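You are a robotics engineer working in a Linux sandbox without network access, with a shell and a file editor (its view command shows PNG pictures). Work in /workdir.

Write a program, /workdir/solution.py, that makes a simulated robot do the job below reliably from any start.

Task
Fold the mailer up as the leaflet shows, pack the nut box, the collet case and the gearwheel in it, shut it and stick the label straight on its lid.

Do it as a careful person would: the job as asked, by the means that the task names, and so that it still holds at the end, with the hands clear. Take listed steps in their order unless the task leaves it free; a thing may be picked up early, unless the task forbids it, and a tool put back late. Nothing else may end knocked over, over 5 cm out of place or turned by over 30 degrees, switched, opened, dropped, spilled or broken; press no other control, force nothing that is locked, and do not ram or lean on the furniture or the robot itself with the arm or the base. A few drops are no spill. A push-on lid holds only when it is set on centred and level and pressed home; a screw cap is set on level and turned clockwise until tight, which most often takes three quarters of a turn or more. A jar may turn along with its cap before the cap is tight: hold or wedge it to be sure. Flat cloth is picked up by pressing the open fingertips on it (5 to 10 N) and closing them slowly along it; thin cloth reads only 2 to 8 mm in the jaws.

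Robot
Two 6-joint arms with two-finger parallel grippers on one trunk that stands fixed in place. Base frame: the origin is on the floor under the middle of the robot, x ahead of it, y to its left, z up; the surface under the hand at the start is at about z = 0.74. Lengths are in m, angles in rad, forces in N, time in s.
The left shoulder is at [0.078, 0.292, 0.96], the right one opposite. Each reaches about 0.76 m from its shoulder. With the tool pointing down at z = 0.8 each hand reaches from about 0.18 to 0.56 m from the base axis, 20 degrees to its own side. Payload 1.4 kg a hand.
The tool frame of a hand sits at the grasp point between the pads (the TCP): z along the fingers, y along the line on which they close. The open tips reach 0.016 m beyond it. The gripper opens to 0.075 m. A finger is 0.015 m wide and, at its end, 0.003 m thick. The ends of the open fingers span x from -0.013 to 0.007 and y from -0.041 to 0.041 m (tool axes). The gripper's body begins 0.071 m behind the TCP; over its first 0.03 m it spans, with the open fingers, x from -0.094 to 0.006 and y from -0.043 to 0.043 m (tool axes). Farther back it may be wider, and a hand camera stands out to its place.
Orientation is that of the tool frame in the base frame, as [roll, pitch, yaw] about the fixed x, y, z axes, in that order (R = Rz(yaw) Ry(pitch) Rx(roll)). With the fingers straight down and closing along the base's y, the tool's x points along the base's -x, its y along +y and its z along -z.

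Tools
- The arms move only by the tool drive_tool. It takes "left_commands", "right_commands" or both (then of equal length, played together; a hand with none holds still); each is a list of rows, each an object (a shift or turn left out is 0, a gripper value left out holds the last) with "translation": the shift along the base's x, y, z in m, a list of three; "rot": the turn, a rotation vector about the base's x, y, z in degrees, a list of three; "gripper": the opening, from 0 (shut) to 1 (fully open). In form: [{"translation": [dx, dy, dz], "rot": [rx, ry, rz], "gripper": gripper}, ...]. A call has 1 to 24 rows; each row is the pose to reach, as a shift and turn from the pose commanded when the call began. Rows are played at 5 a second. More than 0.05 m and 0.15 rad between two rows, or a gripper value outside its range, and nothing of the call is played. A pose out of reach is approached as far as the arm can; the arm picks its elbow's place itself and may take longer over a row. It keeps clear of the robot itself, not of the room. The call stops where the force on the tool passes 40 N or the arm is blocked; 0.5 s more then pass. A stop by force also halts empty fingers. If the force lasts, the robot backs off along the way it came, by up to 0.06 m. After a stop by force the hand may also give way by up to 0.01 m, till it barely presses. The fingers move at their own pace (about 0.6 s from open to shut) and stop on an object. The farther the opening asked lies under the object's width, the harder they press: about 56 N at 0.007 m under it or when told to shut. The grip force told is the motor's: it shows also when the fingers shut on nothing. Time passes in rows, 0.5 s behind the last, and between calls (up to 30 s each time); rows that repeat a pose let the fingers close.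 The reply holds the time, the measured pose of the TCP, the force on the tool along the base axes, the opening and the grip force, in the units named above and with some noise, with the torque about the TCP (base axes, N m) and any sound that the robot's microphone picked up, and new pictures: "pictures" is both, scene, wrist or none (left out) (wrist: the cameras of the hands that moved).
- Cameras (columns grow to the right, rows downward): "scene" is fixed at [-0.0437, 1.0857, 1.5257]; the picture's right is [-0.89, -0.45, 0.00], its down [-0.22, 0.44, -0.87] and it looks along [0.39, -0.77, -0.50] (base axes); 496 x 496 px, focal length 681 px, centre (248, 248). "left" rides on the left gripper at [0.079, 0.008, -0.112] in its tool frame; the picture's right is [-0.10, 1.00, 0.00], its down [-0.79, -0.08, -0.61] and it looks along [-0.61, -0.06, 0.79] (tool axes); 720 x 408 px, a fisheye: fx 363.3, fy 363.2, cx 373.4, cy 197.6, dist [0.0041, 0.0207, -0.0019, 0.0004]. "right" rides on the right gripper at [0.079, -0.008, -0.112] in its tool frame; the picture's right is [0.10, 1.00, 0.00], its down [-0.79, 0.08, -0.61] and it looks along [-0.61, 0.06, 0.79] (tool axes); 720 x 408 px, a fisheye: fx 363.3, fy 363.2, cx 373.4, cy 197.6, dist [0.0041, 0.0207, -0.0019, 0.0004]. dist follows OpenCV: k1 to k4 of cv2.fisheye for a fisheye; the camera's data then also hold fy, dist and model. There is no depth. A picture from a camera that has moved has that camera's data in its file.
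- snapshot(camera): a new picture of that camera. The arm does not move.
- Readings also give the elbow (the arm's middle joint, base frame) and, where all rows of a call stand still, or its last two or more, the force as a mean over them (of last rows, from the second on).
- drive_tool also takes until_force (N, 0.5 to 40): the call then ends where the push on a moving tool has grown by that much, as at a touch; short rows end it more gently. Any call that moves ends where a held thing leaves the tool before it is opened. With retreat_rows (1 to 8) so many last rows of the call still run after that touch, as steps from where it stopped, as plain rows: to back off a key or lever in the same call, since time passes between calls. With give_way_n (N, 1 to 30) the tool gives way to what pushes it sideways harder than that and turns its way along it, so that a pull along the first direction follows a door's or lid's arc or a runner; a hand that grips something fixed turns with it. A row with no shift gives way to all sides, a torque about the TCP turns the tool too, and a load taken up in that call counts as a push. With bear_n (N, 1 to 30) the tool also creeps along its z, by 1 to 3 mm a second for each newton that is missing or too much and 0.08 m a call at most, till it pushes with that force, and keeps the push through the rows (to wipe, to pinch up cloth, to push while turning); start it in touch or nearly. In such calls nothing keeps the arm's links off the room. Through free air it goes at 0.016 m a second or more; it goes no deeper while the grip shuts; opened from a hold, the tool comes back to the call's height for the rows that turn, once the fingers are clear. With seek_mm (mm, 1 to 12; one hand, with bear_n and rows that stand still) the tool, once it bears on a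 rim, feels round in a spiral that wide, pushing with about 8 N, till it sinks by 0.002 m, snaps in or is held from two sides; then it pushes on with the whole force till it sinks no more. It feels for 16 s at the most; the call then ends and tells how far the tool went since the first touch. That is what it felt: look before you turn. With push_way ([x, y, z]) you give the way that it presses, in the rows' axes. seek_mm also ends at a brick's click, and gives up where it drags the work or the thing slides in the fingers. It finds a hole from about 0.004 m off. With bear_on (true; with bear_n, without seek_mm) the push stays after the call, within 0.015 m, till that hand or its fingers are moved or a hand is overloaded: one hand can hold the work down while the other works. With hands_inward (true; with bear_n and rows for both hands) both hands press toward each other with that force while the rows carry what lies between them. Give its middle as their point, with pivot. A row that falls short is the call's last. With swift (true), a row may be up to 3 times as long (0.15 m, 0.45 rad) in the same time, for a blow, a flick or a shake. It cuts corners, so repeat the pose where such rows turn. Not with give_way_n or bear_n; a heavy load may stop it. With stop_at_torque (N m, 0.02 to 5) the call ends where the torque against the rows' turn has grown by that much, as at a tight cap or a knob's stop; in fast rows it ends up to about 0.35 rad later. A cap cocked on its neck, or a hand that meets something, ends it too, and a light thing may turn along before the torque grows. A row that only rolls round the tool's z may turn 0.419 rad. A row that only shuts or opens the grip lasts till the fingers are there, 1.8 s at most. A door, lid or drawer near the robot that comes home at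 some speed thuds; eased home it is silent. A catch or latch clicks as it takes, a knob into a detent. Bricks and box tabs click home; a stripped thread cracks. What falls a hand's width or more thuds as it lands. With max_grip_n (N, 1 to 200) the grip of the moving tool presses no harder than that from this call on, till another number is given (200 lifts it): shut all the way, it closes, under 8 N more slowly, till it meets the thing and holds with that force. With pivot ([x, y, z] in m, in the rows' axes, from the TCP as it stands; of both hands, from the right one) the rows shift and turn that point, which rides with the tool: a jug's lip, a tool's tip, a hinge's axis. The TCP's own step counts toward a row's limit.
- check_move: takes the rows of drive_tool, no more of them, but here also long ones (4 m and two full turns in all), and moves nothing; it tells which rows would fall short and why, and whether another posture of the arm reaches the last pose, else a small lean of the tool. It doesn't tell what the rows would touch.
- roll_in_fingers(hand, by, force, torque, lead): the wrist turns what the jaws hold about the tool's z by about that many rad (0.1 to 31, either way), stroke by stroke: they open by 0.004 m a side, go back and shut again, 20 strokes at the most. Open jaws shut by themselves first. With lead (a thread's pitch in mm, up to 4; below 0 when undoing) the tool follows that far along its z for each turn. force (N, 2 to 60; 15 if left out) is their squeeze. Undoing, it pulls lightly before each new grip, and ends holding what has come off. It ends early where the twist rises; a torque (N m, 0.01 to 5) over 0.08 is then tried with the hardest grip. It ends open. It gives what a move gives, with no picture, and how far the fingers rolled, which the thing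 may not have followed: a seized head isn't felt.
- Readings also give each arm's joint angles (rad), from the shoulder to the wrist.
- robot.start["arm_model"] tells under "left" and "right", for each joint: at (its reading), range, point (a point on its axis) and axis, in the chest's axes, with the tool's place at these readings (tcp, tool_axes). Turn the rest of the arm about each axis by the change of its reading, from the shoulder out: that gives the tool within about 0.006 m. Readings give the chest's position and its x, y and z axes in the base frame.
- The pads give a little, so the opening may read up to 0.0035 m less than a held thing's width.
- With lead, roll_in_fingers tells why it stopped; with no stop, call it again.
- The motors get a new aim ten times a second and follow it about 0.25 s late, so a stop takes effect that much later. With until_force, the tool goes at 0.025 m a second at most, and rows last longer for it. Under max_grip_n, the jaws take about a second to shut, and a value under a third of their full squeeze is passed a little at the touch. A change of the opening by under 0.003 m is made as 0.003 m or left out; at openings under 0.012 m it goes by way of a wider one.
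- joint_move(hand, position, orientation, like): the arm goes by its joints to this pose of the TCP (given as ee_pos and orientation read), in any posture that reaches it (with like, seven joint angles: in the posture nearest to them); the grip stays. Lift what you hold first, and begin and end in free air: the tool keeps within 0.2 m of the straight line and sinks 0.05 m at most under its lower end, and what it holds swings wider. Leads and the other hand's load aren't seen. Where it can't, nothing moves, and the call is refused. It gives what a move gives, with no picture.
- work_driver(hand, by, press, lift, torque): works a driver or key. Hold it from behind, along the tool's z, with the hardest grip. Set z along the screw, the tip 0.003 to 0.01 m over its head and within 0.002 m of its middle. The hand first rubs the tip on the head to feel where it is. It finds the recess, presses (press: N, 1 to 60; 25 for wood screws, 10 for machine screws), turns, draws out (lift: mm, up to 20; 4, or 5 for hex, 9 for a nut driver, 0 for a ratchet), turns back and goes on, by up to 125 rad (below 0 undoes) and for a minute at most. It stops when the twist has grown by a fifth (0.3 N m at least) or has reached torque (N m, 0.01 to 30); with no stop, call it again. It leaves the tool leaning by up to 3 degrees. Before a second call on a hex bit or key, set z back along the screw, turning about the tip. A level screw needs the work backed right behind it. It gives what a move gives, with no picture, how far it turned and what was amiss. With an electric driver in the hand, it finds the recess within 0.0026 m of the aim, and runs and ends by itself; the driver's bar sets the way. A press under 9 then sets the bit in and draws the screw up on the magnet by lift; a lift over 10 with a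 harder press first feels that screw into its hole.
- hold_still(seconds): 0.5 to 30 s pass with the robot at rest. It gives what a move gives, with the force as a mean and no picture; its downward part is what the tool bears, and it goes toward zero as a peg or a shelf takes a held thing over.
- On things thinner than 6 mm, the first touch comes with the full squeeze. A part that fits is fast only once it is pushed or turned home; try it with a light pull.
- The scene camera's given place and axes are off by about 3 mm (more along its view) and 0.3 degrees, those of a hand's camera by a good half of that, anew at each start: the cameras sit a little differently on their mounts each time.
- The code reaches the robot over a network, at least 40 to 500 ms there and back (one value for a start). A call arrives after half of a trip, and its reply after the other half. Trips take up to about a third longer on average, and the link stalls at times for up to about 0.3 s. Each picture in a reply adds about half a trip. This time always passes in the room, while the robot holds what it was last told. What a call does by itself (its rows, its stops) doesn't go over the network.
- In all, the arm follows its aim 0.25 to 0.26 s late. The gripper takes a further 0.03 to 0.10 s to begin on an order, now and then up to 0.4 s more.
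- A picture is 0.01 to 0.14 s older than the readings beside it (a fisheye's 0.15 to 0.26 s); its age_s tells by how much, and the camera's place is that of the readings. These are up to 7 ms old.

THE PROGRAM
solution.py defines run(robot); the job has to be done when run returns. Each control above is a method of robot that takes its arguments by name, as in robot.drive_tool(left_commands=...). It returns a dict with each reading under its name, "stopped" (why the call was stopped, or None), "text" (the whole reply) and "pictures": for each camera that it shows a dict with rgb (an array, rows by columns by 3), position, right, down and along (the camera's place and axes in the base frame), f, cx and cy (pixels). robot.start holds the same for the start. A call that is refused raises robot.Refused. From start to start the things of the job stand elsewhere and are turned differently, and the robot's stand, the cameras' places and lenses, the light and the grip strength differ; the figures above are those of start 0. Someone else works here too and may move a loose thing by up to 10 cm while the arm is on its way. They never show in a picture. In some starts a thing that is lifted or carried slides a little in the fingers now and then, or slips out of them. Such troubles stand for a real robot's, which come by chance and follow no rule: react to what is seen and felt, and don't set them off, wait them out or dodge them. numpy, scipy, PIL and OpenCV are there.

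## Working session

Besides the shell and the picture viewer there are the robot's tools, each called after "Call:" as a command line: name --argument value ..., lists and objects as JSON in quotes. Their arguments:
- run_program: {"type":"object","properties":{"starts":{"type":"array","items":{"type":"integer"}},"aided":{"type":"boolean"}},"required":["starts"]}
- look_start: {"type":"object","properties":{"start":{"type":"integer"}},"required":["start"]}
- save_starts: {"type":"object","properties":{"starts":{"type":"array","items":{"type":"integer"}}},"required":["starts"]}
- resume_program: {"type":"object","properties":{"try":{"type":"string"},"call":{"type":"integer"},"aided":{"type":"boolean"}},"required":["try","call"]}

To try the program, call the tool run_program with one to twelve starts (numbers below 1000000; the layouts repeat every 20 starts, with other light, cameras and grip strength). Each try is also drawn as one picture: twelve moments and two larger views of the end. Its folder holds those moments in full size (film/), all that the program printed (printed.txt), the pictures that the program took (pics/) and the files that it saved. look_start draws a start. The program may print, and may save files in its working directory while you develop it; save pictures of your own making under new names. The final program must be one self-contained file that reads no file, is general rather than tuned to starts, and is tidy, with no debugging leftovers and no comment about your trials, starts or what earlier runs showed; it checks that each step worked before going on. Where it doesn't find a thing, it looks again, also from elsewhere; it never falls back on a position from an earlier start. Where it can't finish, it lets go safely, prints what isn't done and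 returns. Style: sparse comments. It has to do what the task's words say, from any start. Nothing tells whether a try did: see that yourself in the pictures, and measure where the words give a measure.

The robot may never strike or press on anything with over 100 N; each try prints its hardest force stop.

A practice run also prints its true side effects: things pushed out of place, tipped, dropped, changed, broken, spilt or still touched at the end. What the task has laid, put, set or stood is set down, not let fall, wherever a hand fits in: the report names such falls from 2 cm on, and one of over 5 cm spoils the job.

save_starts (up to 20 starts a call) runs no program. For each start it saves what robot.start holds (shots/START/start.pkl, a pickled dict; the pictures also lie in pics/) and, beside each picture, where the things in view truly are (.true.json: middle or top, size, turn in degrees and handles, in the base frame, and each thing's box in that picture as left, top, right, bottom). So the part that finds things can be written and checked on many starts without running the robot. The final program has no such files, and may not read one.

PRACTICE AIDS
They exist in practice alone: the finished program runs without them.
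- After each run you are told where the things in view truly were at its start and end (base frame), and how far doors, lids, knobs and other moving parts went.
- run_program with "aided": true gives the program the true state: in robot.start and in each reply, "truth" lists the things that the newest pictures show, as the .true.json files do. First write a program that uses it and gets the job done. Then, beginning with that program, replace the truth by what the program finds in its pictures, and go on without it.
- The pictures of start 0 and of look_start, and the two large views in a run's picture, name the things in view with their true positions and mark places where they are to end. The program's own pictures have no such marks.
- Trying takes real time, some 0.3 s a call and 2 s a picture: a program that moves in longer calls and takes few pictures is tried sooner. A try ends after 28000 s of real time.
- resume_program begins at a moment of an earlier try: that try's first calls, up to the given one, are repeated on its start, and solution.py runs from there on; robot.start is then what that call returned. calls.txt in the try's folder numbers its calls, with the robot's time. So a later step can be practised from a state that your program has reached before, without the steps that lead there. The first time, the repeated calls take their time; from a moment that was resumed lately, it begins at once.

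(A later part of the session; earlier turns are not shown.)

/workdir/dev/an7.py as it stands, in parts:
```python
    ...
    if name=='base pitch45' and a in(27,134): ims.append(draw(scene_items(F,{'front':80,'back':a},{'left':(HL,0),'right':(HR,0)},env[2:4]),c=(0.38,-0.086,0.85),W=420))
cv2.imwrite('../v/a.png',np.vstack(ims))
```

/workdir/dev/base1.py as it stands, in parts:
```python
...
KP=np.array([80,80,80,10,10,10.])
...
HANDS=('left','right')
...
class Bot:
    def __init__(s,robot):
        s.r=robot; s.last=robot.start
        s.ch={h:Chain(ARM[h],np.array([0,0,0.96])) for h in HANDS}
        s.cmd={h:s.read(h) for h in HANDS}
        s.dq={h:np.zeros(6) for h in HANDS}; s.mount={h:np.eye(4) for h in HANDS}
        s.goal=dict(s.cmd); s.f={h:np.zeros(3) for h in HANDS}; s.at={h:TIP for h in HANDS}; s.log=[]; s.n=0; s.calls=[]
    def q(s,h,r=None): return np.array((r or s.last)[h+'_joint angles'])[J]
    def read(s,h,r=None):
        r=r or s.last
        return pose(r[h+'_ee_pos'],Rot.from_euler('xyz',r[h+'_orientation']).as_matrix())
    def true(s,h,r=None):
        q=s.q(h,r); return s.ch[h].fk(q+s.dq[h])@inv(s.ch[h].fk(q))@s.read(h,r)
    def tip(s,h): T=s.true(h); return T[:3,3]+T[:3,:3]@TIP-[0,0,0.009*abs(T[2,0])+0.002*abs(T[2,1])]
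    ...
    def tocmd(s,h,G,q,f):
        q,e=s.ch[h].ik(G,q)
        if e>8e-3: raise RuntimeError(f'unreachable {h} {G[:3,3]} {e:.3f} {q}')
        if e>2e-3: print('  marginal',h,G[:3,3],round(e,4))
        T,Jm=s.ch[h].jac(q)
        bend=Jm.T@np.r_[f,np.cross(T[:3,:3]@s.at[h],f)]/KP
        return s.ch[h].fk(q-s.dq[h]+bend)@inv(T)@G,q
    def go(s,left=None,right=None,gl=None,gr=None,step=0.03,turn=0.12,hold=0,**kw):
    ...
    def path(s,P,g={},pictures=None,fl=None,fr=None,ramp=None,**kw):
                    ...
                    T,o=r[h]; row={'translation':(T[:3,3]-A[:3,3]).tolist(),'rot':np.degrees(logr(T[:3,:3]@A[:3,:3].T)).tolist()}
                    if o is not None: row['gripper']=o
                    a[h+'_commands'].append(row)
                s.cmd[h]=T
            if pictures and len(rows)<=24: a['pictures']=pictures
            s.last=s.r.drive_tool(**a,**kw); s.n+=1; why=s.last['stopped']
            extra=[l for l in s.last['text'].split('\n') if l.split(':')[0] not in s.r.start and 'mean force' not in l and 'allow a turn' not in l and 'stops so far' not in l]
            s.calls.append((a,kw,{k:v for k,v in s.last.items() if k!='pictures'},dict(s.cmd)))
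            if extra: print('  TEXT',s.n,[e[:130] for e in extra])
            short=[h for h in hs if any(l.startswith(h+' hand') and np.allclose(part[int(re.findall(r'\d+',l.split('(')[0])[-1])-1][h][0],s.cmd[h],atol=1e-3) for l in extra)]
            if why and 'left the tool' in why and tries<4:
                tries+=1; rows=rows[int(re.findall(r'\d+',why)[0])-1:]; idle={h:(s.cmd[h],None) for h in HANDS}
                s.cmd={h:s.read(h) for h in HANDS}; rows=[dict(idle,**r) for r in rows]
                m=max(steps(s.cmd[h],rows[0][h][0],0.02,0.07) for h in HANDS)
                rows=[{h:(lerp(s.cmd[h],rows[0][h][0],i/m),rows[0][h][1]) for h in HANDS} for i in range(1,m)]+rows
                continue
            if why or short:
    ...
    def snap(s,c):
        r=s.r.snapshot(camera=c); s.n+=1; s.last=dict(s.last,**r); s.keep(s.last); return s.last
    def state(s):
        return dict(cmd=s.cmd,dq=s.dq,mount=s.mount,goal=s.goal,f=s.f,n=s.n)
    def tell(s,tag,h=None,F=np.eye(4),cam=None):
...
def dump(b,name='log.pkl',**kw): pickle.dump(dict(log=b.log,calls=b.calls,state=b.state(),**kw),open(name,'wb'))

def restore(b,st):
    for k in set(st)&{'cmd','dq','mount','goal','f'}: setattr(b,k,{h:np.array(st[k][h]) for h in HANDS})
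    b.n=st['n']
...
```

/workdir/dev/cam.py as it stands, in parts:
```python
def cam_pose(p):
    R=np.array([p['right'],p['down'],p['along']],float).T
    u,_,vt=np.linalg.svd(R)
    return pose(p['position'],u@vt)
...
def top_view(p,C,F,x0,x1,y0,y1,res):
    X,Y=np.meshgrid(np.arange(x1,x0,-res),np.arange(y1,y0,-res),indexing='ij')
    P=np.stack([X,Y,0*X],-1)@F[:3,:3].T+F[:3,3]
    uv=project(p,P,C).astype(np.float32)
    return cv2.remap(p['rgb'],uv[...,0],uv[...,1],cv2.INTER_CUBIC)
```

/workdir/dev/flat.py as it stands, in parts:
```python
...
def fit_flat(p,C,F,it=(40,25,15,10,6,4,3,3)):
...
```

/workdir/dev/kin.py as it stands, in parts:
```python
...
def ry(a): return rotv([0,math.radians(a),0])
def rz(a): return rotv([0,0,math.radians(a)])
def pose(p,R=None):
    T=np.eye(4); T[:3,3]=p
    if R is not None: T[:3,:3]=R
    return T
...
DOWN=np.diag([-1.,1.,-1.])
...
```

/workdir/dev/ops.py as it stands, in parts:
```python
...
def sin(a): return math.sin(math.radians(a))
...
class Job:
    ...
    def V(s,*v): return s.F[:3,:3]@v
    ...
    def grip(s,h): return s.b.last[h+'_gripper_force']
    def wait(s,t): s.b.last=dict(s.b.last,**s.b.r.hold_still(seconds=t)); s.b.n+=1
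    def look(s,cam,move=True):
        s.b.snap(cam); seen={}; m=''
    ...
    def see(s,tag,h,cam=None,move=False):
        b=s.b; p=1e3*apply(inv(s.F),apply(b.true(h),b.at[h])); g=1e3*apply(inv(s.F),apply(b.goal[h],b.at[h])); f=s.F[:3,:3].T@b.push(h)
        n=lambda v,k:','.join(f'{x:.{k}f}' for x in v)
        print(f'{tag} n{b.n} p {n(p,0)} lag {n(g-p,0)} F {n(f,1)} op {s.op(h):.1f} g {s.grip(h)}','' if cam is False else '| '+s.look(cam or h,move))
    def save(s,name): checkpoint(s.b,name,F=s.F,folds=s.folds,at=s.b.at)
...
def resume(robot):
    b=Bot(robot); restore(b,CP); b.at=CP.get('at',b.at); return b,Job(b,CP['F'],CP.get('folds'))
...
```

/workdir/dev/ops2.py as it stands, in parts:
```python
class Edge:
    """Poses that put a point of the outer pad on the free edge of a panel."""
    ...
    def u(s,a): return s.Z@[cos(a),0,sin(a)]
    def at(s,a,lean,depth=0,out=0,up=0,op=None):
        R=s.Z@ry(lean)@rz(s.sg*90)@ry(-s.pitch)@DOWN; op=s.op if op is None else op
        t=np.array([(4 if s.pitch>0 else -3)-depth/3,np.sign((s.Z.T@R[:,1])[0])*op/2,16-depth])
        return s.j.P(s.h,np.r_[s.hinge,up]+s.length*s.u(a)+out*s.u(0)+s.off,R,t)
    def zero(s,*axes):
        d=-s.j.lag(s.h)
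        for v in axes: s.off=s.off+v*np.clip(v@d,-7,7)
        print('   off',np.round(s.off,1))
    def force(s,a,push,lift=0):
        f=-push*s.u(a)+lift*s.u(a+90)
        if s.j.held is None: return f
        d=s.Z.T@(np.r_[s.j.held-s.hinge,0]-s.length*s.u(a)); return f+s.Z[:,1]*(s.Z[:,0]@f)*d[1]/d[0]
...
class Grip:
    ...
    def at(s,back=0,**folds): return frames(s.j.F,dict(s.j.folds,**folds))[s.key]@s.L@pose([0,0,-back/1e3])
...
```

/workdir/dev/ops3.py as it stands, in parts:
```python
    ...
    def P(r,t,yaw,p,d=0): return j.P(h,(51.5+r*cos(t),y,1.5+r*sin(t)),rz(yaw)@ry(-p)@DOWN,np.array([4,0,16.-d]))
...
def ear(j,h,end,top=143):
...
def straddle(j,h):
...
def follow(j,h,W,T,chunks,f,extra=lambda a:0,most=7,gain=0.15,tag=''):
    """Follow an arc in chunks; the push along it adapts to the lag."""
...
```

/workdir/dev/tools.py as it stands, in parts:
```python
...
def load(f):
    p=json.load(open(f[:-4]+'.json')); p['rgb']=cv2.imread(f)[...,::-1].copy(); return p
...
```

Call:
resume_program --try "073_start9" --call 245 --aided true

```text
start 9: the program ran to its end; ended at 432 s after 23 calls; force stops 0; side effects: spares box is still touched; picture: runs/075_start9/film.png
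truly, at the start (base frame, m): mailer middle [0.38, -0.086, 0.741], turned -84.0 degrees; nut box middle [0.446, 0.284, 0.748], turned 22.0 degrees; mailer inside top [0.384, -0.085, 0.743], turned -84.0 degrees; collet case middle [0.367, 0.377, 0.748], turned -94.0 degrees; gearwheel middle [0.304, 0.219, 0.748], turned -131.0 degrees; label middle [0.56, -0.28, 0.806], turned -90.0 degrees; mailer left inner wall middle [0.36, 0.1, 0.741], turned to -0.0 degrees (shut 90.0, open 0.0); mailer front wall middle [0.296, -0.095, 0.741], turned to 0.0 degrees (shut 90.0, open 0.0); mailer left wall top middle [0.364, 0.065, 0.741], turned to -0.0 degrees (shut 90.0, open 0.0); mailer left front ear middle [0.287, 0.007, 0.741], turned to -0.0 degrees (shut 90.0, open 0.0); mailer left outer wall middle [0.367, 0.03, 0.741], turned to -0.0 degrees (shut 90.0, open 0.0); mailer right front ear middle [0.308, -0.197, 0.741], turned to -0.0 degrees (shut 90.0, open 0.0); mailer left back ear middle [0.451, 0.025, 0.741], turned to 0.0 degrees (shut 90.0, open 0.0); mailer right outer wall middle [0.392, -0.201, 0.741], turned to -0.0 degrees (shut 90.0, open 0.0); mailer back wall middle [0.463, -0.077, 0.741], turned to -0.0 degrees (shut 90.0, open 0.0); leaflet middle [0.634, 0.293, 0.873], turned -91.0 degrees
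truly, at the end (base frame, m): mailer middle [0.379, -0.053, 0.741], turned -83.0 degrees; nut box middle [0.446, 0.284, 0.748], turned 22.0 degrees; mailer inside top [0.383, -0.052, 0.743], turned -83.0 degrees; collet case middle [0.367, 0.377, 0.748], turned -94.0 degrees; gearwheel middle [0.304, 0.219, 0.748], turned -131.0 degrees; label middle [0.56, -0.28, 0.806], turned -90.0 degrees; mailer right lid wing middle [0.453, -0.139, 0.856], turned to 19.9 degrees (shut 90.0, open 0.0); mailer left outer wall middle [0.366, 0.062, 0.742], turned to 0.4 degrees (shut 90.0, open 0.0); mailer left front ear middle [0.308, 0.042, 0.772], turned to -9.3 degrees (shut 90.0, open 0.0); mailer right inner wall middle [0.39, -0.145, 0.807], turned to 79.6 degrees (shut 90.0, open 0.0); mailer right back ear middle [0.423, -0.132, 0.776], turned to 81.5 degrees (shut 90.0, open 0.0); mailer right wall top middle [0.394, -0.176, 0.796], turned to 34.8 degrees (shut 90.0, open 0.0); mailer left wall top middle [0.362, 0.098, 0.742], turned to -0.1 degrees (shut 90.0, open 0.0); mailer left back ear middle [0.424, 0.056, 0.772], turned to -0.6 degrees (shut 90.0, open 0.0); mailer right outer wall middle [0.391, -0.156, 0.767], turned to 51.8 degrees (shut 90.0, open 0.0); mailer lid middle [0.45, -0.045, 0.855], turned to -0.2 degrees (shut 90.0, open 0.0)
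truly, parts that move: mailer left inner wall turns from 90 (shut) to 0 (open) degrees: -0 at the start, -0 to -0 on the way, -0 at the end; mailer front wall turns from 90 (shut) to 0 (open) degrees: 0 at the start, 0 to 80.5 on the way, 80.5 at the end; mailer left wall top turns from 90 (shut) to 0 (open) degrees: -0 at the start, -0.1 to -0 on the way, -0.1 at the end; mailer left front ear turns from 90 (shut) to 0 (open) degrees: -0 at the start, -9.3 to -0 on the way, -9.3 at the end; mailer left outer wall turns from 90 (shut) to 0 (open) degrees: -0 at the start, -0 to 0.4 on the way, 0.4 at the end; mailer right front ear turns from 90 (shut) to 0 (open) degrees: -0 at the start, -0 to 90.2 on the way, 89.4 at the end; mailer left back ear turns from 90 (shut) to 0 (open) degrees: 0 at the start, -0.6 to 0 on the way, -0.6 at the end; mailer right outer wall turns from 90 (shut) to 0 (open) degrees: -0 at the start, -0 to 90.4 on the way, 51.8 at the end
a n247 p -15,-79,76 lag 3,-0,0 F 1.5,-0.2,-1.5 op 19.4 g 2.0 | M [0.378, -0.052, 0.742] 5 0 back 79 beR 90 feL -9 feR 90 innerR 123 outerR 90 topR 45
touch n249 p -23,-78,71 lag 11,-2,-1 F 8.4,1.0,-13.9 op 18.9 g 0.0 | M [0.379, -0.052, 0.741] 6 0 back 79 beR 90 feL -9 feR 90 innerR 117 outerR 90 topR 52
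10 [-9.6, 0.2, 17.1] n251 p -24,-78,70 lag 12,-2,-1 F 8.8,1.2,-20.7 op 18.9 g 0.1 | M [0.379, -0.052, 0.742] 6 0 back 79 beR 89 feL -9 feR 89 innerR 113 outerR 90 topR 58
16 [-5.6, 3.1, 21.8] n253 p -24,-78,69 lag 12,-1,0 F 7.6,1.0,-25.3 op 18.7 g 0.1 | M [0.379, -0.052, 0.742] 6 0 back 79 beR 89 feL -9 feR 89 innerR 107 outerR 90 topR 63
22 [-6.5, 1.4, 26.5] n255 p -25,-79,66 lag 13,-1,3 F 6.2,0.7,-28.9 op 18.9 g 0.1 | M [0.379, -0.052, 0.742] 6 0 back 80 beR 89 feL -9 feR 89 innerR 103 outerR 89 topR 68
27 [-5.5, 3.5, 29.7] n257 p -29,-80,62 lag 17,1,7 F 5.1,0.3,-32.1 op 18.9 g 0.0 | M [0.379, -0.052, 0.742] 7 0 back 80 beR 89 feL -9 feR 89 innerR 100 outerR 89 topR 71
31 [-6.6, 2.5, 33.3] n259 p -30,-81,61 lag 18,1,8 F 4.5,0.2,-35.2 op 18.9 g 0.1 | M [0.379, -0.052, 0.742] 7 0 back 80 beR 89 feL -9 feR 89 innerR 98 outerR 89 topR 73
shut n261 p -30,-82,61 lag 18,2,8 F 4.7,0.4,-35.9 op 15.5 g 16.9 | M [0.379, -0.052, 0.741] 7 0 back 80 beR 90 feL -9 feR 90 innerR 101 outerR 90 topR 73
up n263 p -22,-80,71 lag 10,1,4 F 3.9,0.0,-2.5 op 11.1 g 14.5 | M [0.379, -0.052, 0.742] 7 0 back 80 beR 90 feL -9 feR 90 innerR 109 outerR 90 topR 69
open n265 p -17,-80,73 lag 5,0,2 F 2.2,-0.2,-1.8 op 30.1 g 0.5 | M [0.38, -0.052, 0.741] 7 0 back 80 beR 89 feL -9 feR 89 innerR 111 outerR 90 topR 56
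CHECKPOINT k 266
away n267 p -13,-79,147 lag 1,-0,3 F -0.9,-0.7,1.8 op 29.9 g 0.1 | M [0.379, -0.053, 0.741] 7 0 beR 82 feL -9 innerR 80 outerR 52 topR 35 wingR 20
CHECKPOINT l 268
```

```bash
cd /workdir/dev; python3 - <<'EOF'
import pickle
s=pickle.load(open('../shots/9/start.pkl','rb')); print(list(s)); print(s['text'][-400:])
EOF
grep -l -i -E "click|sound|heard|thud" ../runs/*/printed.txt | head
cat > e16.py <<'EOF'
def run(robot):
    b,j=resume(robot); h='right'; sg=-1
    j.look(h); b.cmd['left']=b.read('left'); b.goal['left']=b.true('left'); b.f['left']=np.zeros(3)
    G=lambda z,p=41,y=80:j.P(h,(-30,sg*y,z),ry(-p)@DOWN,np.array([4,0,-64.]))
    j.go(h,g=26,hold=2,max_grip_n=20)
    j.go(h,G(80),hold=2); j.see('a',h,move=True)
    j.go(h,G(78),16,hold=3); j.see('a',h,move=True)
    j.go(h,G(71),f=(0,0,-4),step=0.001,hold=1); j.see('touch',h)
    for f in(10,16,22,27,31,34):
        j.go(h,G(70),f=(0,0,-f),hold=5); j.wait(4); j.see(f'{f} {b.last["right_wrist_force"]} tip {1e3*b.tip(h)[2]-740:.1f}',h)
        if b.last['stopped']: break
    j.go(h,G(70),g=10,hold=5); j.wait(4); j.see('shut',h); b.snap('scene')
    j.go(h,G(70),g=0,hold=5); j.wait(4); j.see('shut',h)
    j.go(h,G(75),f=(0,0,0),hold=3); j.see('up',h)
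    j.go(h,g=30,hold=3); j.see('open',h); j.save('k')
    j.go(h,G(150),hold=2); j.see('away',h,move=True); j.save('l'); dump(b)
EOF
./mk ../runs/073_start9/cp_j.pkl e16.py
```

```text
['stopped', 'text', 'clock', 'left_ee_pos', 'left_orientation', 'left_wrist_force', 'left_moment', 'left_opening', 'left_gripper_force', 'left_joint angles', 'left_elbow', 'right_ee_pos', 'right_orientation', 'right_wrist_force', 'right_moment', 'right_opening', 'right_gripper_force', 'right_joint angles', 'right_elbow', 'chest position', 'chest axes', 'pictures', 'arm_model']
s: [0.2655, -0.0676, 1.0033]
right_orientation: [3.134, 0.007, -3.138]
right_wrist_force: [0.3, -0.6, -0.5]
right_moment: [0.0, -0.01, -0.01]
right_opening: 0.075
right_gripper_force: 0.1
right_joint angles: [0.75, 0.26, 0.0, 1.435, 1.436, 1.571, 0.747]
right_elbow: [0.1239, -0.2402, 1.215]
chest position: [0.0001, 0.0, 0.9601]
chest axes: [[1.0, 0.0004, 0.0], [-0.0004, 1.0, 0.0], [0.0, 0.0, 1.0]]
```

Call:
resume_program --try "073_start9" --call 245 --aided true

```text
start 9: the program ran to its end; ended at 472 s after 40 calls; force stops 0; side effects: none; picture: runs/076_start9/film.png
truly, at the start (base frame, m): mailer middle [0.38, -0.086, 0.741], turned -84.0 degrees; nut box middle [0.446, 0.284, 0.748], turned 22.0 degrees; mailer inside top [0.384, -0.085, 0.743], turned -84.0 degrees; collet case middle [0.367, 0.377, 0.748], turned -94.0 degrees; gearwheel middle [0.304, 0.219, 0.748], turned -131.0 degrees; label middle [0.56, -0.28, 0.806], turned -90.0 degrees; mailer left inner wall middle [0.36, 0.1, 0.741], turned to -0.0 degrees (shut 90.0, open 0.0); mailer front wall middle [0.296, -0.095, 0.741], turned to 0.0 degrees (shut 90.0, open 0.0); mailer left wall top middle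 [0.364, 0.065, 0.741], turned to -0.0 degrees (shut 90.0, open 0.0); mailer left front ear middle [0.287, 0.007, 0.741], turned to -0.0 degrees (shut 90.0, open 0.0); mailer left outer wall middle [0.367, 0.03, 0.741], turned to -0.0 degrees (shut 90.0, open 0.0); mailer right front ear middle [0.308, -0.197, 0.741], turned to -0.0 degrees (shut 90.0, open 0.0); mailer left back ear middle [0.451, 0.025, 0.741], turned to 0.0 degrees (shut 90.0, open 0.0); mailer right outer wall middle [0.392, -0.201, 0.741], turned to -0.0 degrees (shut 90.0, open 0.0); mailer back wall middle [0.463, -0.077, 0.741], turned to -0.0 degrees (shut 90.0, open 0.0); leaflet middle [0.634, 0.293, 0.873], turned -91.0 degrees
truly, at the end (base frame, m): mailer middle [0.377, -0.053, 0.741], turned -84.0 degrees; nut box middle [0.446, 0.284, 0.748], turned 22.0 degrees; mailer inside top [0.381, -0.053, 0.743], turned -84.0 degrees; collet case middle [0.367, 0.377, 0.748], turned -94.0 degrees; gearwheel middle [0.304, 0.219, 0.748], turned -131.0 degrees; label middle [0.56, -0.28, 0.806], turned -90.0 degrees; mailer left outer wall middle [0.365, 0.062, 0.742], turned to 0.3 degrees (shut 90.0, open 0.0); mailer left front ear middle [0.307, 0.042, 0.772], turned to -9.3 degrees (shut 90.0, open 0.0); mailer right lid wing middle [0.448, -0.14, 0.856], turned to 21.9 degrees (shut 90.0, open 0.0); mailer right inner wall middle [0.387, -0.146, 0.807], turned to 79.3 degrees (shut 90.0, open 0.0); mailer left wall top middle [0.361, 0.098, 0.742], turned to 0.1 degrees (shut 90.0, open 0.0); mailer right back ear middle [0.42, -0.132, 0.776], turned to 81.5 degrees (shut 90.0, open 0.0); mailer right wall top middle [0.391, -0.176, 0.796], turned to 35.4 degrees (shut 90.0, open 0.0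); mailer left back ear middle [0.422, 0.055, 0.772], turned to -0.6 degrees (shut 90.0, open 0.0); mailer lid middle [0.447, -0.046, 0.855], turned to -0.3 degrees (shut 90.0, open 0.0); mailer front wall middle [0.321, -0.059, 0.773], turned to 81.2 degrees (shut 90.0, open 0.0)
truly, parts that move: mailer left inner wall turns from 90 (shut) to 0 (open) degrees: -0 at the start, -0 to -0 on the way, -0 at the end; mailer front wall turns from 90 (shut) to 0 (open) degrees: 0 at the start, 0 to 81.2 on the way, 81.2 at the end; mailer left wall top turns from 90 (shut) to 0 (open) degrees: -0 at the start, -0.1 to 0.1 on the way, 0.1 at the end; mailer left front ear turns from 90 (shut) to 0 (open) degrees: -0 at the start, -9.3 to -0 on the way, -9.3 at the end; mailer left outer wall turns from 90 (shut) to 0 (open) degrees: -0 at the start, -0 to 0.6 on the way, 0.3 at the end; mailer right front ear turns from 90 (shut) to 0 (open) degrees: -0 at the start, -0 to 91.1 on the way, 89.2 at the end; mailer left back ear turns from 90 (shut) to 0 (open) degrees: 0 at the start, -0.6 to 0 on the way, -0.6 at the end; mailer right outer wall turns from 90 (shut) to 0 (open) degrees: -0 at the start, -0 to 90.4 on the way, 89 at the end
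69, -0.053, 0.742] 2 0 back 79 beR 90 feL -9 feR 90 innerR 122 outerR 90 topR 49
  TEXT 252 ['stopped in row 1 (right hand): the held thing left the tool; the commanded pose is now the measured one']
touch n253 p -33,-79,72 lag 3,-1,-1 F 1.9,0.3,-6.6 op 15.8 g 0.4 | M [0.369, -0.054, 0.741] 2 0 back 79 beR 90 feL -9 feR 90 innerR 121 outerR 90 topR 52
10 [-1.8, 0.0, 13.7] tip 8.5 n256 p -33,-80,71 lag 3,-0,-1 F 2.3,0.6,-13.2 op 15.6 g 0.1 | M [0.369, -0.054, 0.742] 2 0 back 79 beR 90 feL -9 feR 90 innerR 116 outerR 90 topR 57
16 [-1.0, 1.7, 14.8] tip 7.2 n259 p -34,-80,70 lag 4,-0,0 F 1.9,0.5,-18.3 op 15.6 g 0.0 | M [0.369, -0.054, 0.742] 2 0 back 80 beR 90 feL -9 feR 90 innerR 113 outerR 90 topR 61
22 [-1.2, 0.5, 20.3] tip 5.0 n262 p -35,-80,68 lag 5,0,2 F 1.5,0.4,-23.2 op 15.6 g 0.0 | M [0.369, -0.054, 0.742] 2 0 back 80 beR 89 feL -9 feR 89 innerR 104 outerR 90 topR 70
27 [-0.4, 0.6, 25.9] tip 2.2 n265 p -37,-82,66 lag 7,2,4 F 1.1,0.4,-27.2 op 15.6 g 0.1 | M [0.369, -0.054, 0.741] 2 0 back 80 beR 89 feL -9 feR 89 innerR 102 outerR 89 topR 72
  TEXT 267 ["right hand out of reach, approached as far as the arm can: row 3 (row 3: the arm would meet the robot's body; short by 0.005 m and"]
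31 [0.3, 1.3, 25.6] tip 1.4 n268 p -37,-82,65 lag 7,2,5 F 0.5,0.2,-30.3 op 15.6 g 0.9 | M [0.369, -0.054, 0.741] 2 0 back 81 beR 89 feL -9 feR 89 innerR 102 outerR 89 topR 72
  TEXT 270 ["right hand out of reach, approached as far as the arm can: row 2 (row 2: the arm would meet the robot's body; short by 0.004 m and"]
34 [0.0, 1.5, 25.9] tip 1.4 n271 p -37,-82,65 lag 7,2,5 F 0.4,0.3,-33.3 op 15.8 g 0.5 | M [0.369, -0.054, 0.741] 2 0 back 81 beR 89 feL -9 feR 89 innerR 102 outerR 89 topR 72
shut n274 p -38,-82,65 lag 8,2,5 F 0.4,0.3,-33.3 op 11.6 g 12.6 | M [0.369, -0.054, 0.741] 2 0 back 81 beR 91 feL -9 feR 91 innerR 108 outerR 90 topR 69
shut n278 p -38,-84,64 lag 8,4,6 F 0.2,0.6,-33.3 op 8.8 g 18.8 | M [0.369, -0.054, 0.742] 2 0 beR 90 front 81 feL -9 feR 90 innerR 110 outerR 90 topR 70
up n280 p -27,-81,73 lag -3,1,2 F -2.7,-0.5,4.3 op 8.8 g 19.2 | M [0.371, -0.053, 0.743] 4 1 beR 90 front 81 feL -9 feR 90 innerR 110 outerR 90 topR 70
open n282 p -17,-74,77 lag -13,-6,-2 F -7.8,-2.6,8.3 op 29.9 g 0.4 | M [0.375, -0.056, 0.742] 6 0 back 81 beR 89 feL -9 feR 89 innerR 109 outerR 89 topR 49
CHECKPOINT k 283
away n284 p -13,-72,154 lag -17,-8,-4 F -9.5,-3.0,7.7 op 29.9 g 0.1 | M [0.377, -0.053, 0.741] 6 0 beR 82 front 81 feL -9 innerR 79 topR 35 wingR 22
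CHECKPOINT l 285
```

```bash
cd /workdir/dev; ls ../runs/006_start9/pics | head -30; cat > an17.py <<'EOF'
exec(open('kin.py').read()); exec(open('cam.py').read()); exec(open('box.py').read())
import pickle
L=pickle.load(open('../runs/006_start9/log.pkl','rb'))
print(len(L['log']),[list(l['pics']) for l in L['log']])
EOF
python3 an17.py; cat cam.py flat.py
```

```text
000_left.json
000_left.png
000_right.json
000_right.png
000_scene.json
000_scene.png
002_left.json
002_left.png
004_left.json
004_left.png
005_left.json
005_left.png
006_left.json
006_left.png
010_right.json
010_right.png
012_right.json
012_right.png
013_right.json
013_right.png
014_right.json
014_right.png
019_left.json
019_left.png
019_right.json
019_right.png
020_left.json
020_left.png
020_right.json
020_right.png
12 [['left'], ['left'], ['left'], ['left'], ['right'], ['right'], ['right'], ['right'], ['right', 'left'], ['right', 'left'], ['right', 'left'], ['right', 'left']]
def cam_pose(p):
    R=np.array([p['right'],p['down'],p['along']],float).T
    u,_,vt=np.linalg.svd(R)
    return pose(p['position'],u@vt)
def project(p,X,C):
    Y=(np.asarray(X,float)-C[:3,3])@C[:3,:3]
    if p.get('model')=='fisheye':
        r=np.hypot(Y[...,0],Y[...,1])+1e-12; t=np.arctan2(r,Y[...,2]); k=p['dist']; t2=t*t
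        d=t*(1+t2*(k[0]+t2*(k[1]+t2*(k[2]+t2*k[3]))))/r
        return np.stack([p['cx']+p['f']*d*Y[...,0],p['cy']+p['fy']*d*Y[...,1]],-1)
    z=np.maximum(Y[...,2],1e-3)
    return np.stack([p['cx']+p['f']*Y[...,0]/z,p['cy']+p['f']*Y[...,1]/z],-1)
def rays(p,uv,C):
    uv=np.asarray(uv,float)
    x=(uv[...,0]-p['cx'])/p['f']; y=(uv[...,1]-p['cy'])/p.get('fy',p['f'])
    if p.get('model')=='fisheye':
        d=np.hypot(x,y)+1e-12; t=d.copy(); k=p['dist']
        for _ in range(8):
            t2=t*t; t=d/(1+t2*(k[0]+t2*(k[1]+t2*(k[2]+t2*k[3]))))
        v=np.stack([np.sin(t)*x/d,np.sin(t)*y/d,np.cos(t)],-1)
    else:
        v=np.stack([x,y,np.ones_like(x)],-1); v/=np.linalg.norm(v,axis=-1,keepdims=True)
    return v@C[:3,:3].T
def on_plane(p,uv,C,z):
    v=rays(p,uv,C); return C[:3,3]+v*((z-C[2,3])/v[...,2])[...,None]
def top_view(p,C,F,x0,x1,y0,y1,res):
    X,Y=np.meshgrid(np.arange(x1,x0,-res),np.arange(y1,y0,-res),indexing='ij')
    P=np.stack([X,Y,0*X],-1)@F[:3,:3].T+F[:3,3]
    uv=project(p,P,C).astype(np.float32)
    return cv2.remap(p['rgb'],uv[...,0],uv[...,1],cv2.INTER_CUBIC)
HALF=np.array([(-116.5,10),(-116.5,80),(-114.5,80),(-112,105),(-99,128),(-57,128),(-53,128),(-53,148.3),(-49,148.3),(-46.5,218.1),(46.5,218.1),(49,148.3),(53,148.3),(53,128),(57,128),(99,128),(112,105),(114.5,80),(118.5,76),(121,83),(128,97),(141,113),(157,125),(165,128),(190,128),(209,72.5),(215.5,72.5),(215.5,68),(258,68),(266,65),(272,59),(275,50),(275,0)])*1e-3
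def outline(step=0.005):
    P=[];N=[]
    for sg in(1,-1):
        for a,b in zip(HALF[:-1],HALF[1:]):
            L=np.linalg.norm(b-a)
            if L<0.011: continue
            t=(b-a)/L; n=np.array([-t[1],t[0]])
            for u in np.linspace(0.003,L-0.003,max(2,int(L/step))):
                P.append((a+t*u)*[1,sg]); N.append(n*[1,sg])
    return np.array(P),np.array(N)
def cardness(rgb):
    f=cv2.GaussianBlur(rgb.astype(np.float32),(0,0),0.7)
    return (f[...,0]-f[...,1])/(f.sum(-1)+30), f.sum(-1)/3
def fit_flat(p,C,F,it=(40,25,15,10,6,4,3,3)):
    P,N=outline(); P3=np.c_[P,np.full(len(P),0.0005)]@F[:3,:3].T+F[:3,3]; N3=np.c_[N,0*N[:,0]]@F[:3,:3].T
    f=cv2.GaussianBlur(p['rgb'].astype(np.float32),(0,0),0.7); H,W=f.shape[:2]
    card=f[...,0]-f[...,1]; br=f.sum(-1)/3
    C=C.copy()
    for w in it:
        uv=project(p,P3,C); T3=np.cross([0,0,1],N3); t=project(p,P3+1e-3*T3,C)-uv; n=np.c_[t[:,1],-t[:,0]]; n/=np.linalg.norm(n,axis=1)[:,None]
        n*=np.sign(((project(p,P3+1e-3*N3,C)-uv)*n).sum(1))[:,None]
        s=np.arange(-w-3,w+3.1,0.5); Q=(uv[:,None]+s[None,:,None]*n[:,None]).astype(np.float32)
        v=cv2.remap(card,Q[...,0],Q[...,1],cv2.INTER_LINEAR); b=cv2.remap(br,Q[...,0],Q[...,1],cv2.INTER_LINEAR)
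        g=v[:,:-4]-v[:,4:]; ss=s[2:-2]
        k=np.clip(g[:,4:-4].argmax(1)+4,5,len(ss)-6); i=np.arange(len(k))
        wg=np.maximum(np.stack([g[i,k+j] for j in range(-4,5)],1)-0.4*g[i,k][:,None],0)+1e-9
        d=ss[k]+0.5*(wg*np.arange(-4,5)).sum(1)/wg.sum(1)
        ok=(g[i,k]>15)&(v[i,k+6]<-15)&(v[i,k-2]>5)&(uv[:,0]>4)&(uv[:,0]<W-5)&(uv[:,1]>4)&(uv[:,1]<H-5)
        tg=uv+d[:,None]*n
        for _ in range(3):
            u0=project(p,P3,C); r=((tg-u0)*n).sum(1); Jm=[]
            for j in range(6):
                e=np.zeros(6); e[j]=1e-5
                Jm.append(((project(p,P3,C@pose(e[:3],rotv(e[3:])))-u0)*n).sum(1)/1e-5)
            Jm=np.array(Jm).T; wt=ok/(1+(r/(0.25*w))**2)
            Hs=Jm.T@(Jm*wt[:,None])
            e=np.linalg.solve(Hs+np.diag([1e4*w]*3+[1e3*w]*3),Jm.T@(wt*r)); C=C@pose(e[:3],rotv(e[3:]))
    return C,r,ok,uv,Hs
```

```bash
cd /workdir/dev; cat > an17.py <<'EOF'
exec(open('kin.py').read()); exec(open('cam.py').read()); exec(open('flat.py').read()); exec(open('box.py').read())
import pickle
L=pickle.load(open('../runs/006_start9/log.pkl','rb'))
F=pose([0.38,-0.086,0.7425],rz(6)); out=[]
for k,h in((5,'right'),(7,'right'),(1,'left'),(3,'left')):
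    p=L['log'][k]['pics'][h]; C=fit_flat(p,cam_pose(p),F)[0]; sg=1 if h=='left' else -1; F3=pose([0,0,0.0005])@F
    row=[]
    for y0,y1 in((0.068,0.090),(0.140,0.162),(0.208,0.230)):
        im=top_view(p,C,F3@pose([0,0,0],np.diag([1,sg,1.])),-0.02,0.02,y0,y1,0.0002)
        im=np.ascontiguousarray(im)
        for y in np.arange(np.ceil(y0*200)/200,y1,0.005): c=int((y1-y)/0.0002); cv2.line(im,(c,0),(c,10),(255,255,0)); cv2.putText(im,str(round(y*1e3)),(c-9,22),0,0.3,(255,255,0))
        row.append(im[:200,:110])
    out.append(np.hstack(row))
cv2.imwrite('../v/a.png',cv2.resize(np.vstack([np.hstack(out[:2]),np.hstack(out[2:])])[...,::-1],None,fx=1.6,fy=1.6))
EOF
python3 an17.py
```

```text
(no output)
```

View /workdir/v/a.png

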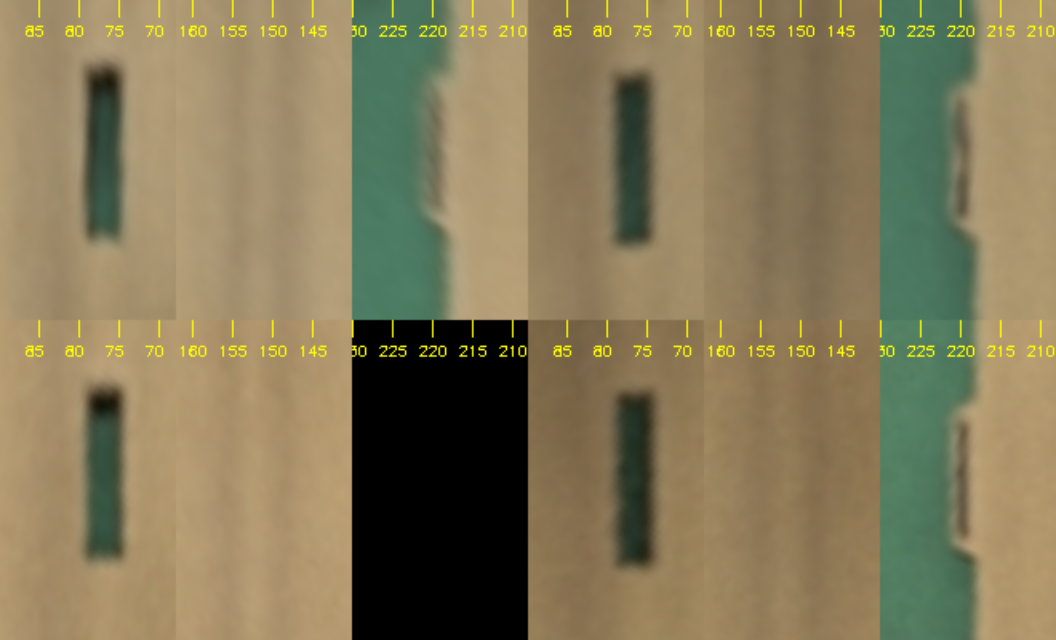

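```bash
cd /workdir/dev; cat > e16.py <<'EOF'
def run(robot):
    b,j=resume(robot); h='right'; sg=-1
    j.look(h); b.cmd['left']=b.read('left'); b.goal['left']=b.true('left'); b.f['left']=np.zeros(3)
    G=lambda z,p=41,y=83.5:j.P(h,(-24,sg*y,z),ry(-p)@DOWN,np.array([4,0,-65.]))
    j.go(h,g=36,hold=2,max_grip_n=3)
    j.go(h,G(80),hold=2); j.see('a',h,move=True)
    j.go(h,G(78),hold=2); j.go(h,g=22,hold=4); j.see('a',h,move=True)
    j.go(h,G(71),f=(0,0,-4),step=0.001,hold=1); j.see('touch',h)
    j.go(h,G(70),f=(3,0,-16),hold=5); j.see('16',h)
    j.go(h,g=10,hold=8); j.see('in',h)
    for f in(22,27,31):
        j.go(h,G(70),f=(f/5,0,-f),hold=5); j.wait(3); j.see(f'{f} {b.last["right_wrist_force"]} tip {1e3*b.tip(h)[2]-740:.1f}',h)
        if b.last['stopped']: break
    j.go(h,g=24,hold=5); j.see('open',h)
    j.go(h,g=10,hold=8,max_grip_n=6); j.see('in',h)
    j.go(h,G(75),f=(0,0,0),hold=3); j.see('up',h)
    j.go(h,g=30,hold=3); j.see('open',h); j.save('k')
    j.go(h,G(150),hold=2); j.see('away',h,move=True); j.save('l'); dump(b)
EOF
./mk ../runs/073_start9/cp_j.pkl e16.py
```

```text
(no output)
```

Call:
resume_program --try "073_start9" --call 245 --aided true

```text
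start 9: the program ran to its end; ended at 449 s after 32 calls; force stops 0; side effects: spares box is still touched; picture: runs/077_start9/film.png
truly, at the start (base frame, m): mailer middle [0.38, -0.086, 0.741], turned -84.0 degrees; nut box middle [0.446, 0.284, 0.748], turned 22.0 degrees; mailer inside top [0.384, -0.085, 0.743], turned -84.0 degrees; collet case middle [0.367, 0.377, 0.748], turned -94.0 degrees; gearwheel middle [0.304, 0.219, 0.748], turned -131.0 degrees; label middle [0.56, -0.28, 0.806], turned -90.0 degrees; mailer left inner wall middle [0.36, 0.1, 0.741], turned to -0.0 degrees (shut 90.0, open 0.0); mailer front wall middle [0.296, -0.095, 0.741], turned to 0.0 degrees (shut 90.0, open 0.0); mailer left wall top middle [0.364, 0.065, 0.741], turned to -0.0 degrees (shut 90.0, open 0.0); mailer left front ear middle [0.287, 0.007, 0.741], turned to -0.0 degrees (shut 90.0, open 0.0); mailer left outer wall middle [0.367, 0.03, 0.741], turned to -0.0 degrees (shut 90.0, open 0.0); mailer right front ear middle [0.308, -0.197, 0.741], turned to -0.0 degrees (shut 90.0, open 0.0); mailer left back ear middle [0.451, 0.025, 0.741], turned to 0.0 degrees (shut 90.0, open 0.0); mailer right outer wall middle [0.392, -0.201, 0.741], turned to -0.0 degrees (shut 90.0, open 0.0); mailer back wall middle [0.463, -0.077, 0.741], turned to -0.0 degrees (shut 90.0, open 0.0); leaflet middle [0.634, 0.293, 0.873], turned -91.0 degrees
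truly, at the end (base frame, m): mailer middle [0.371, -0.058, 0.741], turned -87.0 degrees; nut box middle [0.446, 0.284, 0.748], turned 22.0 degrees; mailer inside top [0.375, -0.058, 0.743], turned -87.0 degrees; collet case middle [0.367, 0.377, 0.748], turned -94.0 degrees; gearwheel middle [0.304, 0.219, 0.748], turned -131.0 degrees; label middle [0.56, -0.28, 0.806], turned -90.0 degrees; mailer right wall top middle [0.375, -0.138, 0.807], turned to 78.1 degrees (shut 90.0, open 0.0); mailer right lid wing middle [0.426, -0.151, 0.856], turned to 15.3 degrees (shut 90.0, open 0.0); mailer left outer wall middle [0.365, 0.058, 0.742], turned to 0.4 degrees (shut 90.0, open 0.0); mailer left front ear middle [0.31, 0.041, 0.772], turned to -9.3 degrees (shut 90.0, open 0.0); mailer right inner wall middle [0.375, -0.135, 0.776], turned to 101.1 degrees (shut 90.0, open 0.0); mailer right outer wall middle [0.375, -0.142, 0.774], turned to 89.7 degrees (shut 90.0, open 0.0); mailer right back ear middle [0.405, -0.137, 0.773], turned to 89.5 degrees (shut 90.0, open 0.0); mailer left wall top middle [0.364, 0.093, 0.742], turned to -0.1 degrees (shut 90.0, open 0.0); mailer left back ear middle [0.419, 0.047, 0.773], turned to -0.6 degrees (shut 90.0, open 0.0); mailer right front ear middle [0.345, -0.14, 0.773], turned to 89.5 degrees (shut 90.0, open 0.0)
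truly, parts that move: mailer left inner wall turns from 90 (shut) to 0 (open) degrees: -0 at the start, -0 to -0 on the way, -0 at the end; mailer front wall turns from 90 (shut) to 0 (open) degrees: 0 at the start, 0 to 80.5 on the way, 80.5 at the end; mailer left wall top turns from 90 (shut) to 0 (open) degrees: -0 at the start, -0.1 to -0 on the way, -0.1 at the end; mailer left front ear turns from 90 (shut) to 0 (open) degrees: -0 at the start, -9.3 to -0 on the way, -9.3 at the end; mailer left outer wall turns from 90 (shut) to 0 (open) degrees: -0 at the start, -0 to 0.4 on the way, 0.4 at the end; mailer right front ear turns from 90 (shut) to 0 (open) degrees: -0 at the start, -0 to 90 on the way, 89.5 at the end; mailer left back ear turns from 90 (shut) to 0 (open) degrees: 0 at the start, -0.6 to 0 on the way, -0.6 at the end; mailer right outer wall turns from 90 (shut) to 0 (open) degrees: -0 at the start, -0 to 90.3 on the way, 89.7 at the end
a n248 p -24,-83,82 lag -0,-1,-2 F 1.8,0.1,-2.9 op 35.5 g 0.4 | M [0.368, -0.052, 0.741] 1 0 back 79 beR 90 feL -9 feR 90 innerR 120 outerR 90 topR 40
a n251 p -23,-81,81 lag -1,-2,-3 F 0.7,-0.6,-1.7 op 21.1 g 0.5 | M [0.369, -0.056, 0.741] 1 0 back 79 beR 90 feL -9 feR 90 innerR 124 outerR 90 topR 42
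touch n253 p -24,-79,73 lag -0,-4,-2 F 1.2,-0.8,-5.7 op 20.7 g 0.1 | M [0.368, -0.057, 0.742] 1 0 back 79 beR 90 feL -9 feR 90 innerR 122 outerR 90 topR 45
16 n255 p -25,-80,72 lag 1,-4,-2 F 4.3,-0.2,-17.9 op 20.7 g 0.0 | M [0.368, -0.057, 0.742] 1 0 back 79 beR 90 feL -9 feR 90 innerR 119 outerR 90 topR 49
in n257 p -24,-83,70 lag 0,-0,-0 F 3.3,0.6,-17.0 op 10.0 g 0.0 | M [0.368, -0.057, 0.742] 1 0 back 80 beR 90 feL -9 feR 90 innerR 116 outerR 90 topR 63
22 [-3.1, 0.8, 19.0] tip 7.4 n260 p -25,-84,70 lag 1,0,0 F 4.5,0.6,-22.4 op 9.9 g 0.1 | M [0.368, -0.057, 0.742] 1 0 back 80 beR 90 feL -9 feR 90 innerR 115 outerR 90 topR 64
27 [-4.1, 0.6, 23.7] tip 6.3 n263 p -24,-84,69 lag 0,0,1 F 5.1,0.6,-26.4 op 9.9 g 0.2 | M [0.368, -0.057, 0.741] 1 0 back 81 beR 90 feL -9 feR 90 innerR 111 outerR 90 topR 68
31 [-4.0, 1.7, 26.1] tip 4.6 n266 p -25,-84,68 lag 1,1,2 F 5.3,0.5,-29.2 op 9.9 g 0.0 | M [0.368, -0.057, 0.741] 1 0 back 81 beR 90 feL -9 feR 90 innerR 108 outerR 90 topR 71
open n268 p -25,-79,67 lag 1,-4,3 F 4.8,-0.7,-27.4 op 23.5 g 0.1 | M [0.368, -0.057, 0.742] 1 0 back 81 beR 89 feL -9 feR 89 innerR 102 outerR 90 topR 77
  TEXT 270 ['heard: click']
in n270 p -25,-84,67 lag 1,1,3 F 4.6,0.3,-28.2 op 10.9 g 0.3 | M [0.369, -0.057, 0.741] 1 0 back 82 beR 90 feL -9 feR 90 innerR 99 outerR 90 topR 80
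up n272 p -23,-83,75 lag -1,-1,0 F -0.9,-0.4,1.4 op 10.9 g 0.8 | M [0.369, -0.058, 0.742] 2 0 back 86 beR 89 feL -9 feR 89 innerR 101 outerR 90 topR 79
open n274 p -23,-83,74 lag -1,-0,1 F -1.0,-0.4,1.6 op 29.9 g 0.0 | M [0.37, -0.058, 0.742] 2 0 back 87 beR 89 feL -9 feR 89 innerR 101 outerR 90 topR 78
CHECKPOINT k 275
away n276 p -24,-85,148 lag 0,1,2 F -1.1,-0.2,1.7 op 29.9 g 0.0 | M [0.371, -0.058, 0.741] 3 0 beR 90 feL -9 feR 90 innerR 101 outerR 90 topR 78 wingR 15
CHECKPOINT l 277
```

```bash
cd /workdir/dev
python3 - <<'EOF'
s=open('base1.py').read()
s=s.replace("bend=Jm.T@np.r_[f,np.cross(T[:3,:3]@s.at[h],f)]/KP","bend=Jm.T@np.r_[f,np.cross(T[:3,:3]@s.at[h],f)+s.twist[h]]/KP")
s=s.replace("s.log=[]; s.n=0;","s.twist={h:np.zeros(3) for h in HANDS}; s.heard=[]; s.log=[]; s.n=0;")
s=s.replace("goal=s.goal,f=s.f,n=s.n)","goal=s.goal,f=s.f,twist=s.twist,n=s.n)").replace("{'cmd','dq','mount','goal','f'}","{'cmd','dq','mount','goal','f','twist'}")
s=s.replace("            if extra: print(","            s.heard+=[l for l in extra if l.startswith('heard')]\n            if extra: print(")
open('base1.py','w').write(s)
s=open('ops.py').read()
s=s.replace("s.b.n+=1\n    def look","s.b.n+=1; s.b.heard+=[l for l in s.b.last['text'].split('\\n') if l.startswith('heard')]\n    def look")
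open('ops.py','w').write(s)
EOF
cat > ops4.py <<'EOF'
RAIL=np.array([4,0,-65.]); UP=np.array([0,0,1.])
def swing(j,h,hinge,az,length,a0,top,pitch,lean,f0,wait=2,deep=22,most=7,rest=None):
    """Shut fingers take a panel by its free edge and push it round."""
    e=Edge(j,h,hinge,az,length,pitch); T=lambda a:e.u(a+90); flat=a0<6; d0=min(length*sin(a0)+1.5,deep); down=-3.*UP*(d0<deep)
    def W(a,out=0,up=0):
        l=lean(a); d=d0; e.length=length
        if a>103-l: e.length-=d; d=0
        return e.at(a,l,d,out,up,-6-0.38*d)
    out=5 if flat else 10
    j.go(h,[W(a0,out+4,45),W(a0,out,5)],0,f=(0,0,0),hold=1,max_grip_n=20)
    if d0<deep: j.go(h,W(a0,out),f=down,hold=1,step=0.001); e.zero(UP)
    j.go(h,[W(a0,out-1),W(a0,2)],f=e.force(0,5 if flat else 3.5)+down*0.6,hold=2,step=0.0015); j.see('contact',h,False)
    if flat: e.zero(e.u(0))
    A=[a0,a0+2,a0+5]+list(np.arange(a0+10,top-2,5))+[top]; C=[A[:5]]+[A[i:i+4] for i in range(5,len(A),4)]
    follow(j,h,W,T,C,f0,lambda a:e.force(a,np.interp(a,[a0,45,65],[5 if flat else 3.5,2,0])),most)
    j.see('top',h); j.wait(wait)
    a=rest or top*0.62-14; j.go(h,[W(x) for x in np.linspace(top,a,6)],f=[(0,0,0)])
    j.go(h,[W(a,10,3),W(a,20,50)],hold=1)
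def hold_wall(j,h,force=20):
    sg=SIDE[h]; G=lambda z:j.P(h,(-24,sg*80,z),ry(-41)@DOWN,RAIL)
    j.go(h,G(74),30,hold=1,max_grip_n=22); j.go(h,G(69),f=(0,0,-4),step=0.001); j.go(h,g=0,hold=5)
    j.b.twist[h]=j.V(sg*0.7,0,0); j.go(h,G(68),f=(2,0,-force),hold=5); j.held=np.array([-10,sg*80.]); j.see('holder',h)
def side(j,h):
    sg=SIDE[h]; n='RL'[sg>0]
    def get(k): j.folds[k]=0; j.see('rest',h,move=True); return j.folds[k]
    a=j.folds.get('inner'+n,0)
    if a<10: swing(j,h,(-25,sg*155.1),sg*90,63,1,55,21,lambda a:18,1.2); a=get('inner'+n)
    swing(j,h,(-25,sg*155.1),sg*90,63,a+1,170,21,lambda a:np.interp(a,[90,150],[25,10]),1.2,6,18); get('inner'+n); j.save('n1')
    swing(j,h,(-28,sg*83.2),sg*90,72.5,1,52,21,lambda a:18,2.5); a=get('outer'+n)
    swing(j,h,(-28,sg*83.2),sg*90,72.5,a+1,92,21,lambda a:25,2.5,6,24); get('outer'+n); j.save('n2')
def latch(j,h):
    sg=SIDE[h]; b=j.b; G=lambda z,y=82:j.P(h,(-24,sg*y,z),ry(-41)@DOWN,RAIL); b.heard.clear()
    j.go(h,j.P(h,(4,sg*76,40),ry(-38)@DOWN,np.array([4,0,16.])),30,f=(0,0,0),hold=1,max_grip_n=4); j.see('a',h)
    j.go(h,G(79,80),hold=1,step=0.006); j.go(h,g=21,hold=3); j.see('b',h)
    j.go(h,G(71),f=(0,0,-4),step=0.001,hold=1); j.go(h,G(70),f=(3,0,-18),hold=4); j.go(h,g=10,hold=6); j.see('in',h)
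    for f in(27,30,32,34,34):
        j.go(h,G(70),f=(f/5,0,-f),hold=4); j.wait(2); j.see(f'{f} {b.last[h+"_wrist_force"]}',h)
        if not b.heard: j.go(h,g=20,hold=4); j.wait(2); j.see('open',h)
        if not b.heard: j.go(h,g=10,hold=6); j.see('in',h)
        if b.heard: break
    j.go(h,G(76),f=(0,0,0),hold=3); j.go(h,g=30,hold=3); j.see('free',h)
    return bool(b.heard)
EOF
sed -i 's/ops3.py cp.py/ops3.py ops4.py cp.py/' mk
cat > e16.py <<'EOF'
def run(robot):
    b,j=resume(robot); h='left'
    j.look('right'); j.go(h,pose([0,0,0.047]-0.08*b.goal[h][:3,2])@b.goal[h])
    hold_wall(j,'right'); j.go(h,j.A(-10,190,110,-30,20),0,hold=1); j.see('x',h,move=True); j.save('m0')
    ear(j,h,'back'); ear(j,h,'front'); j.save('m'); dump(b)
    side(j,h); dump(b)
    straddle(j,h); j.save('o'); dump(b)
EOF
./mk ../runs/077_start9/cp_k.pkl e16.py
```

```text
(no output)
```

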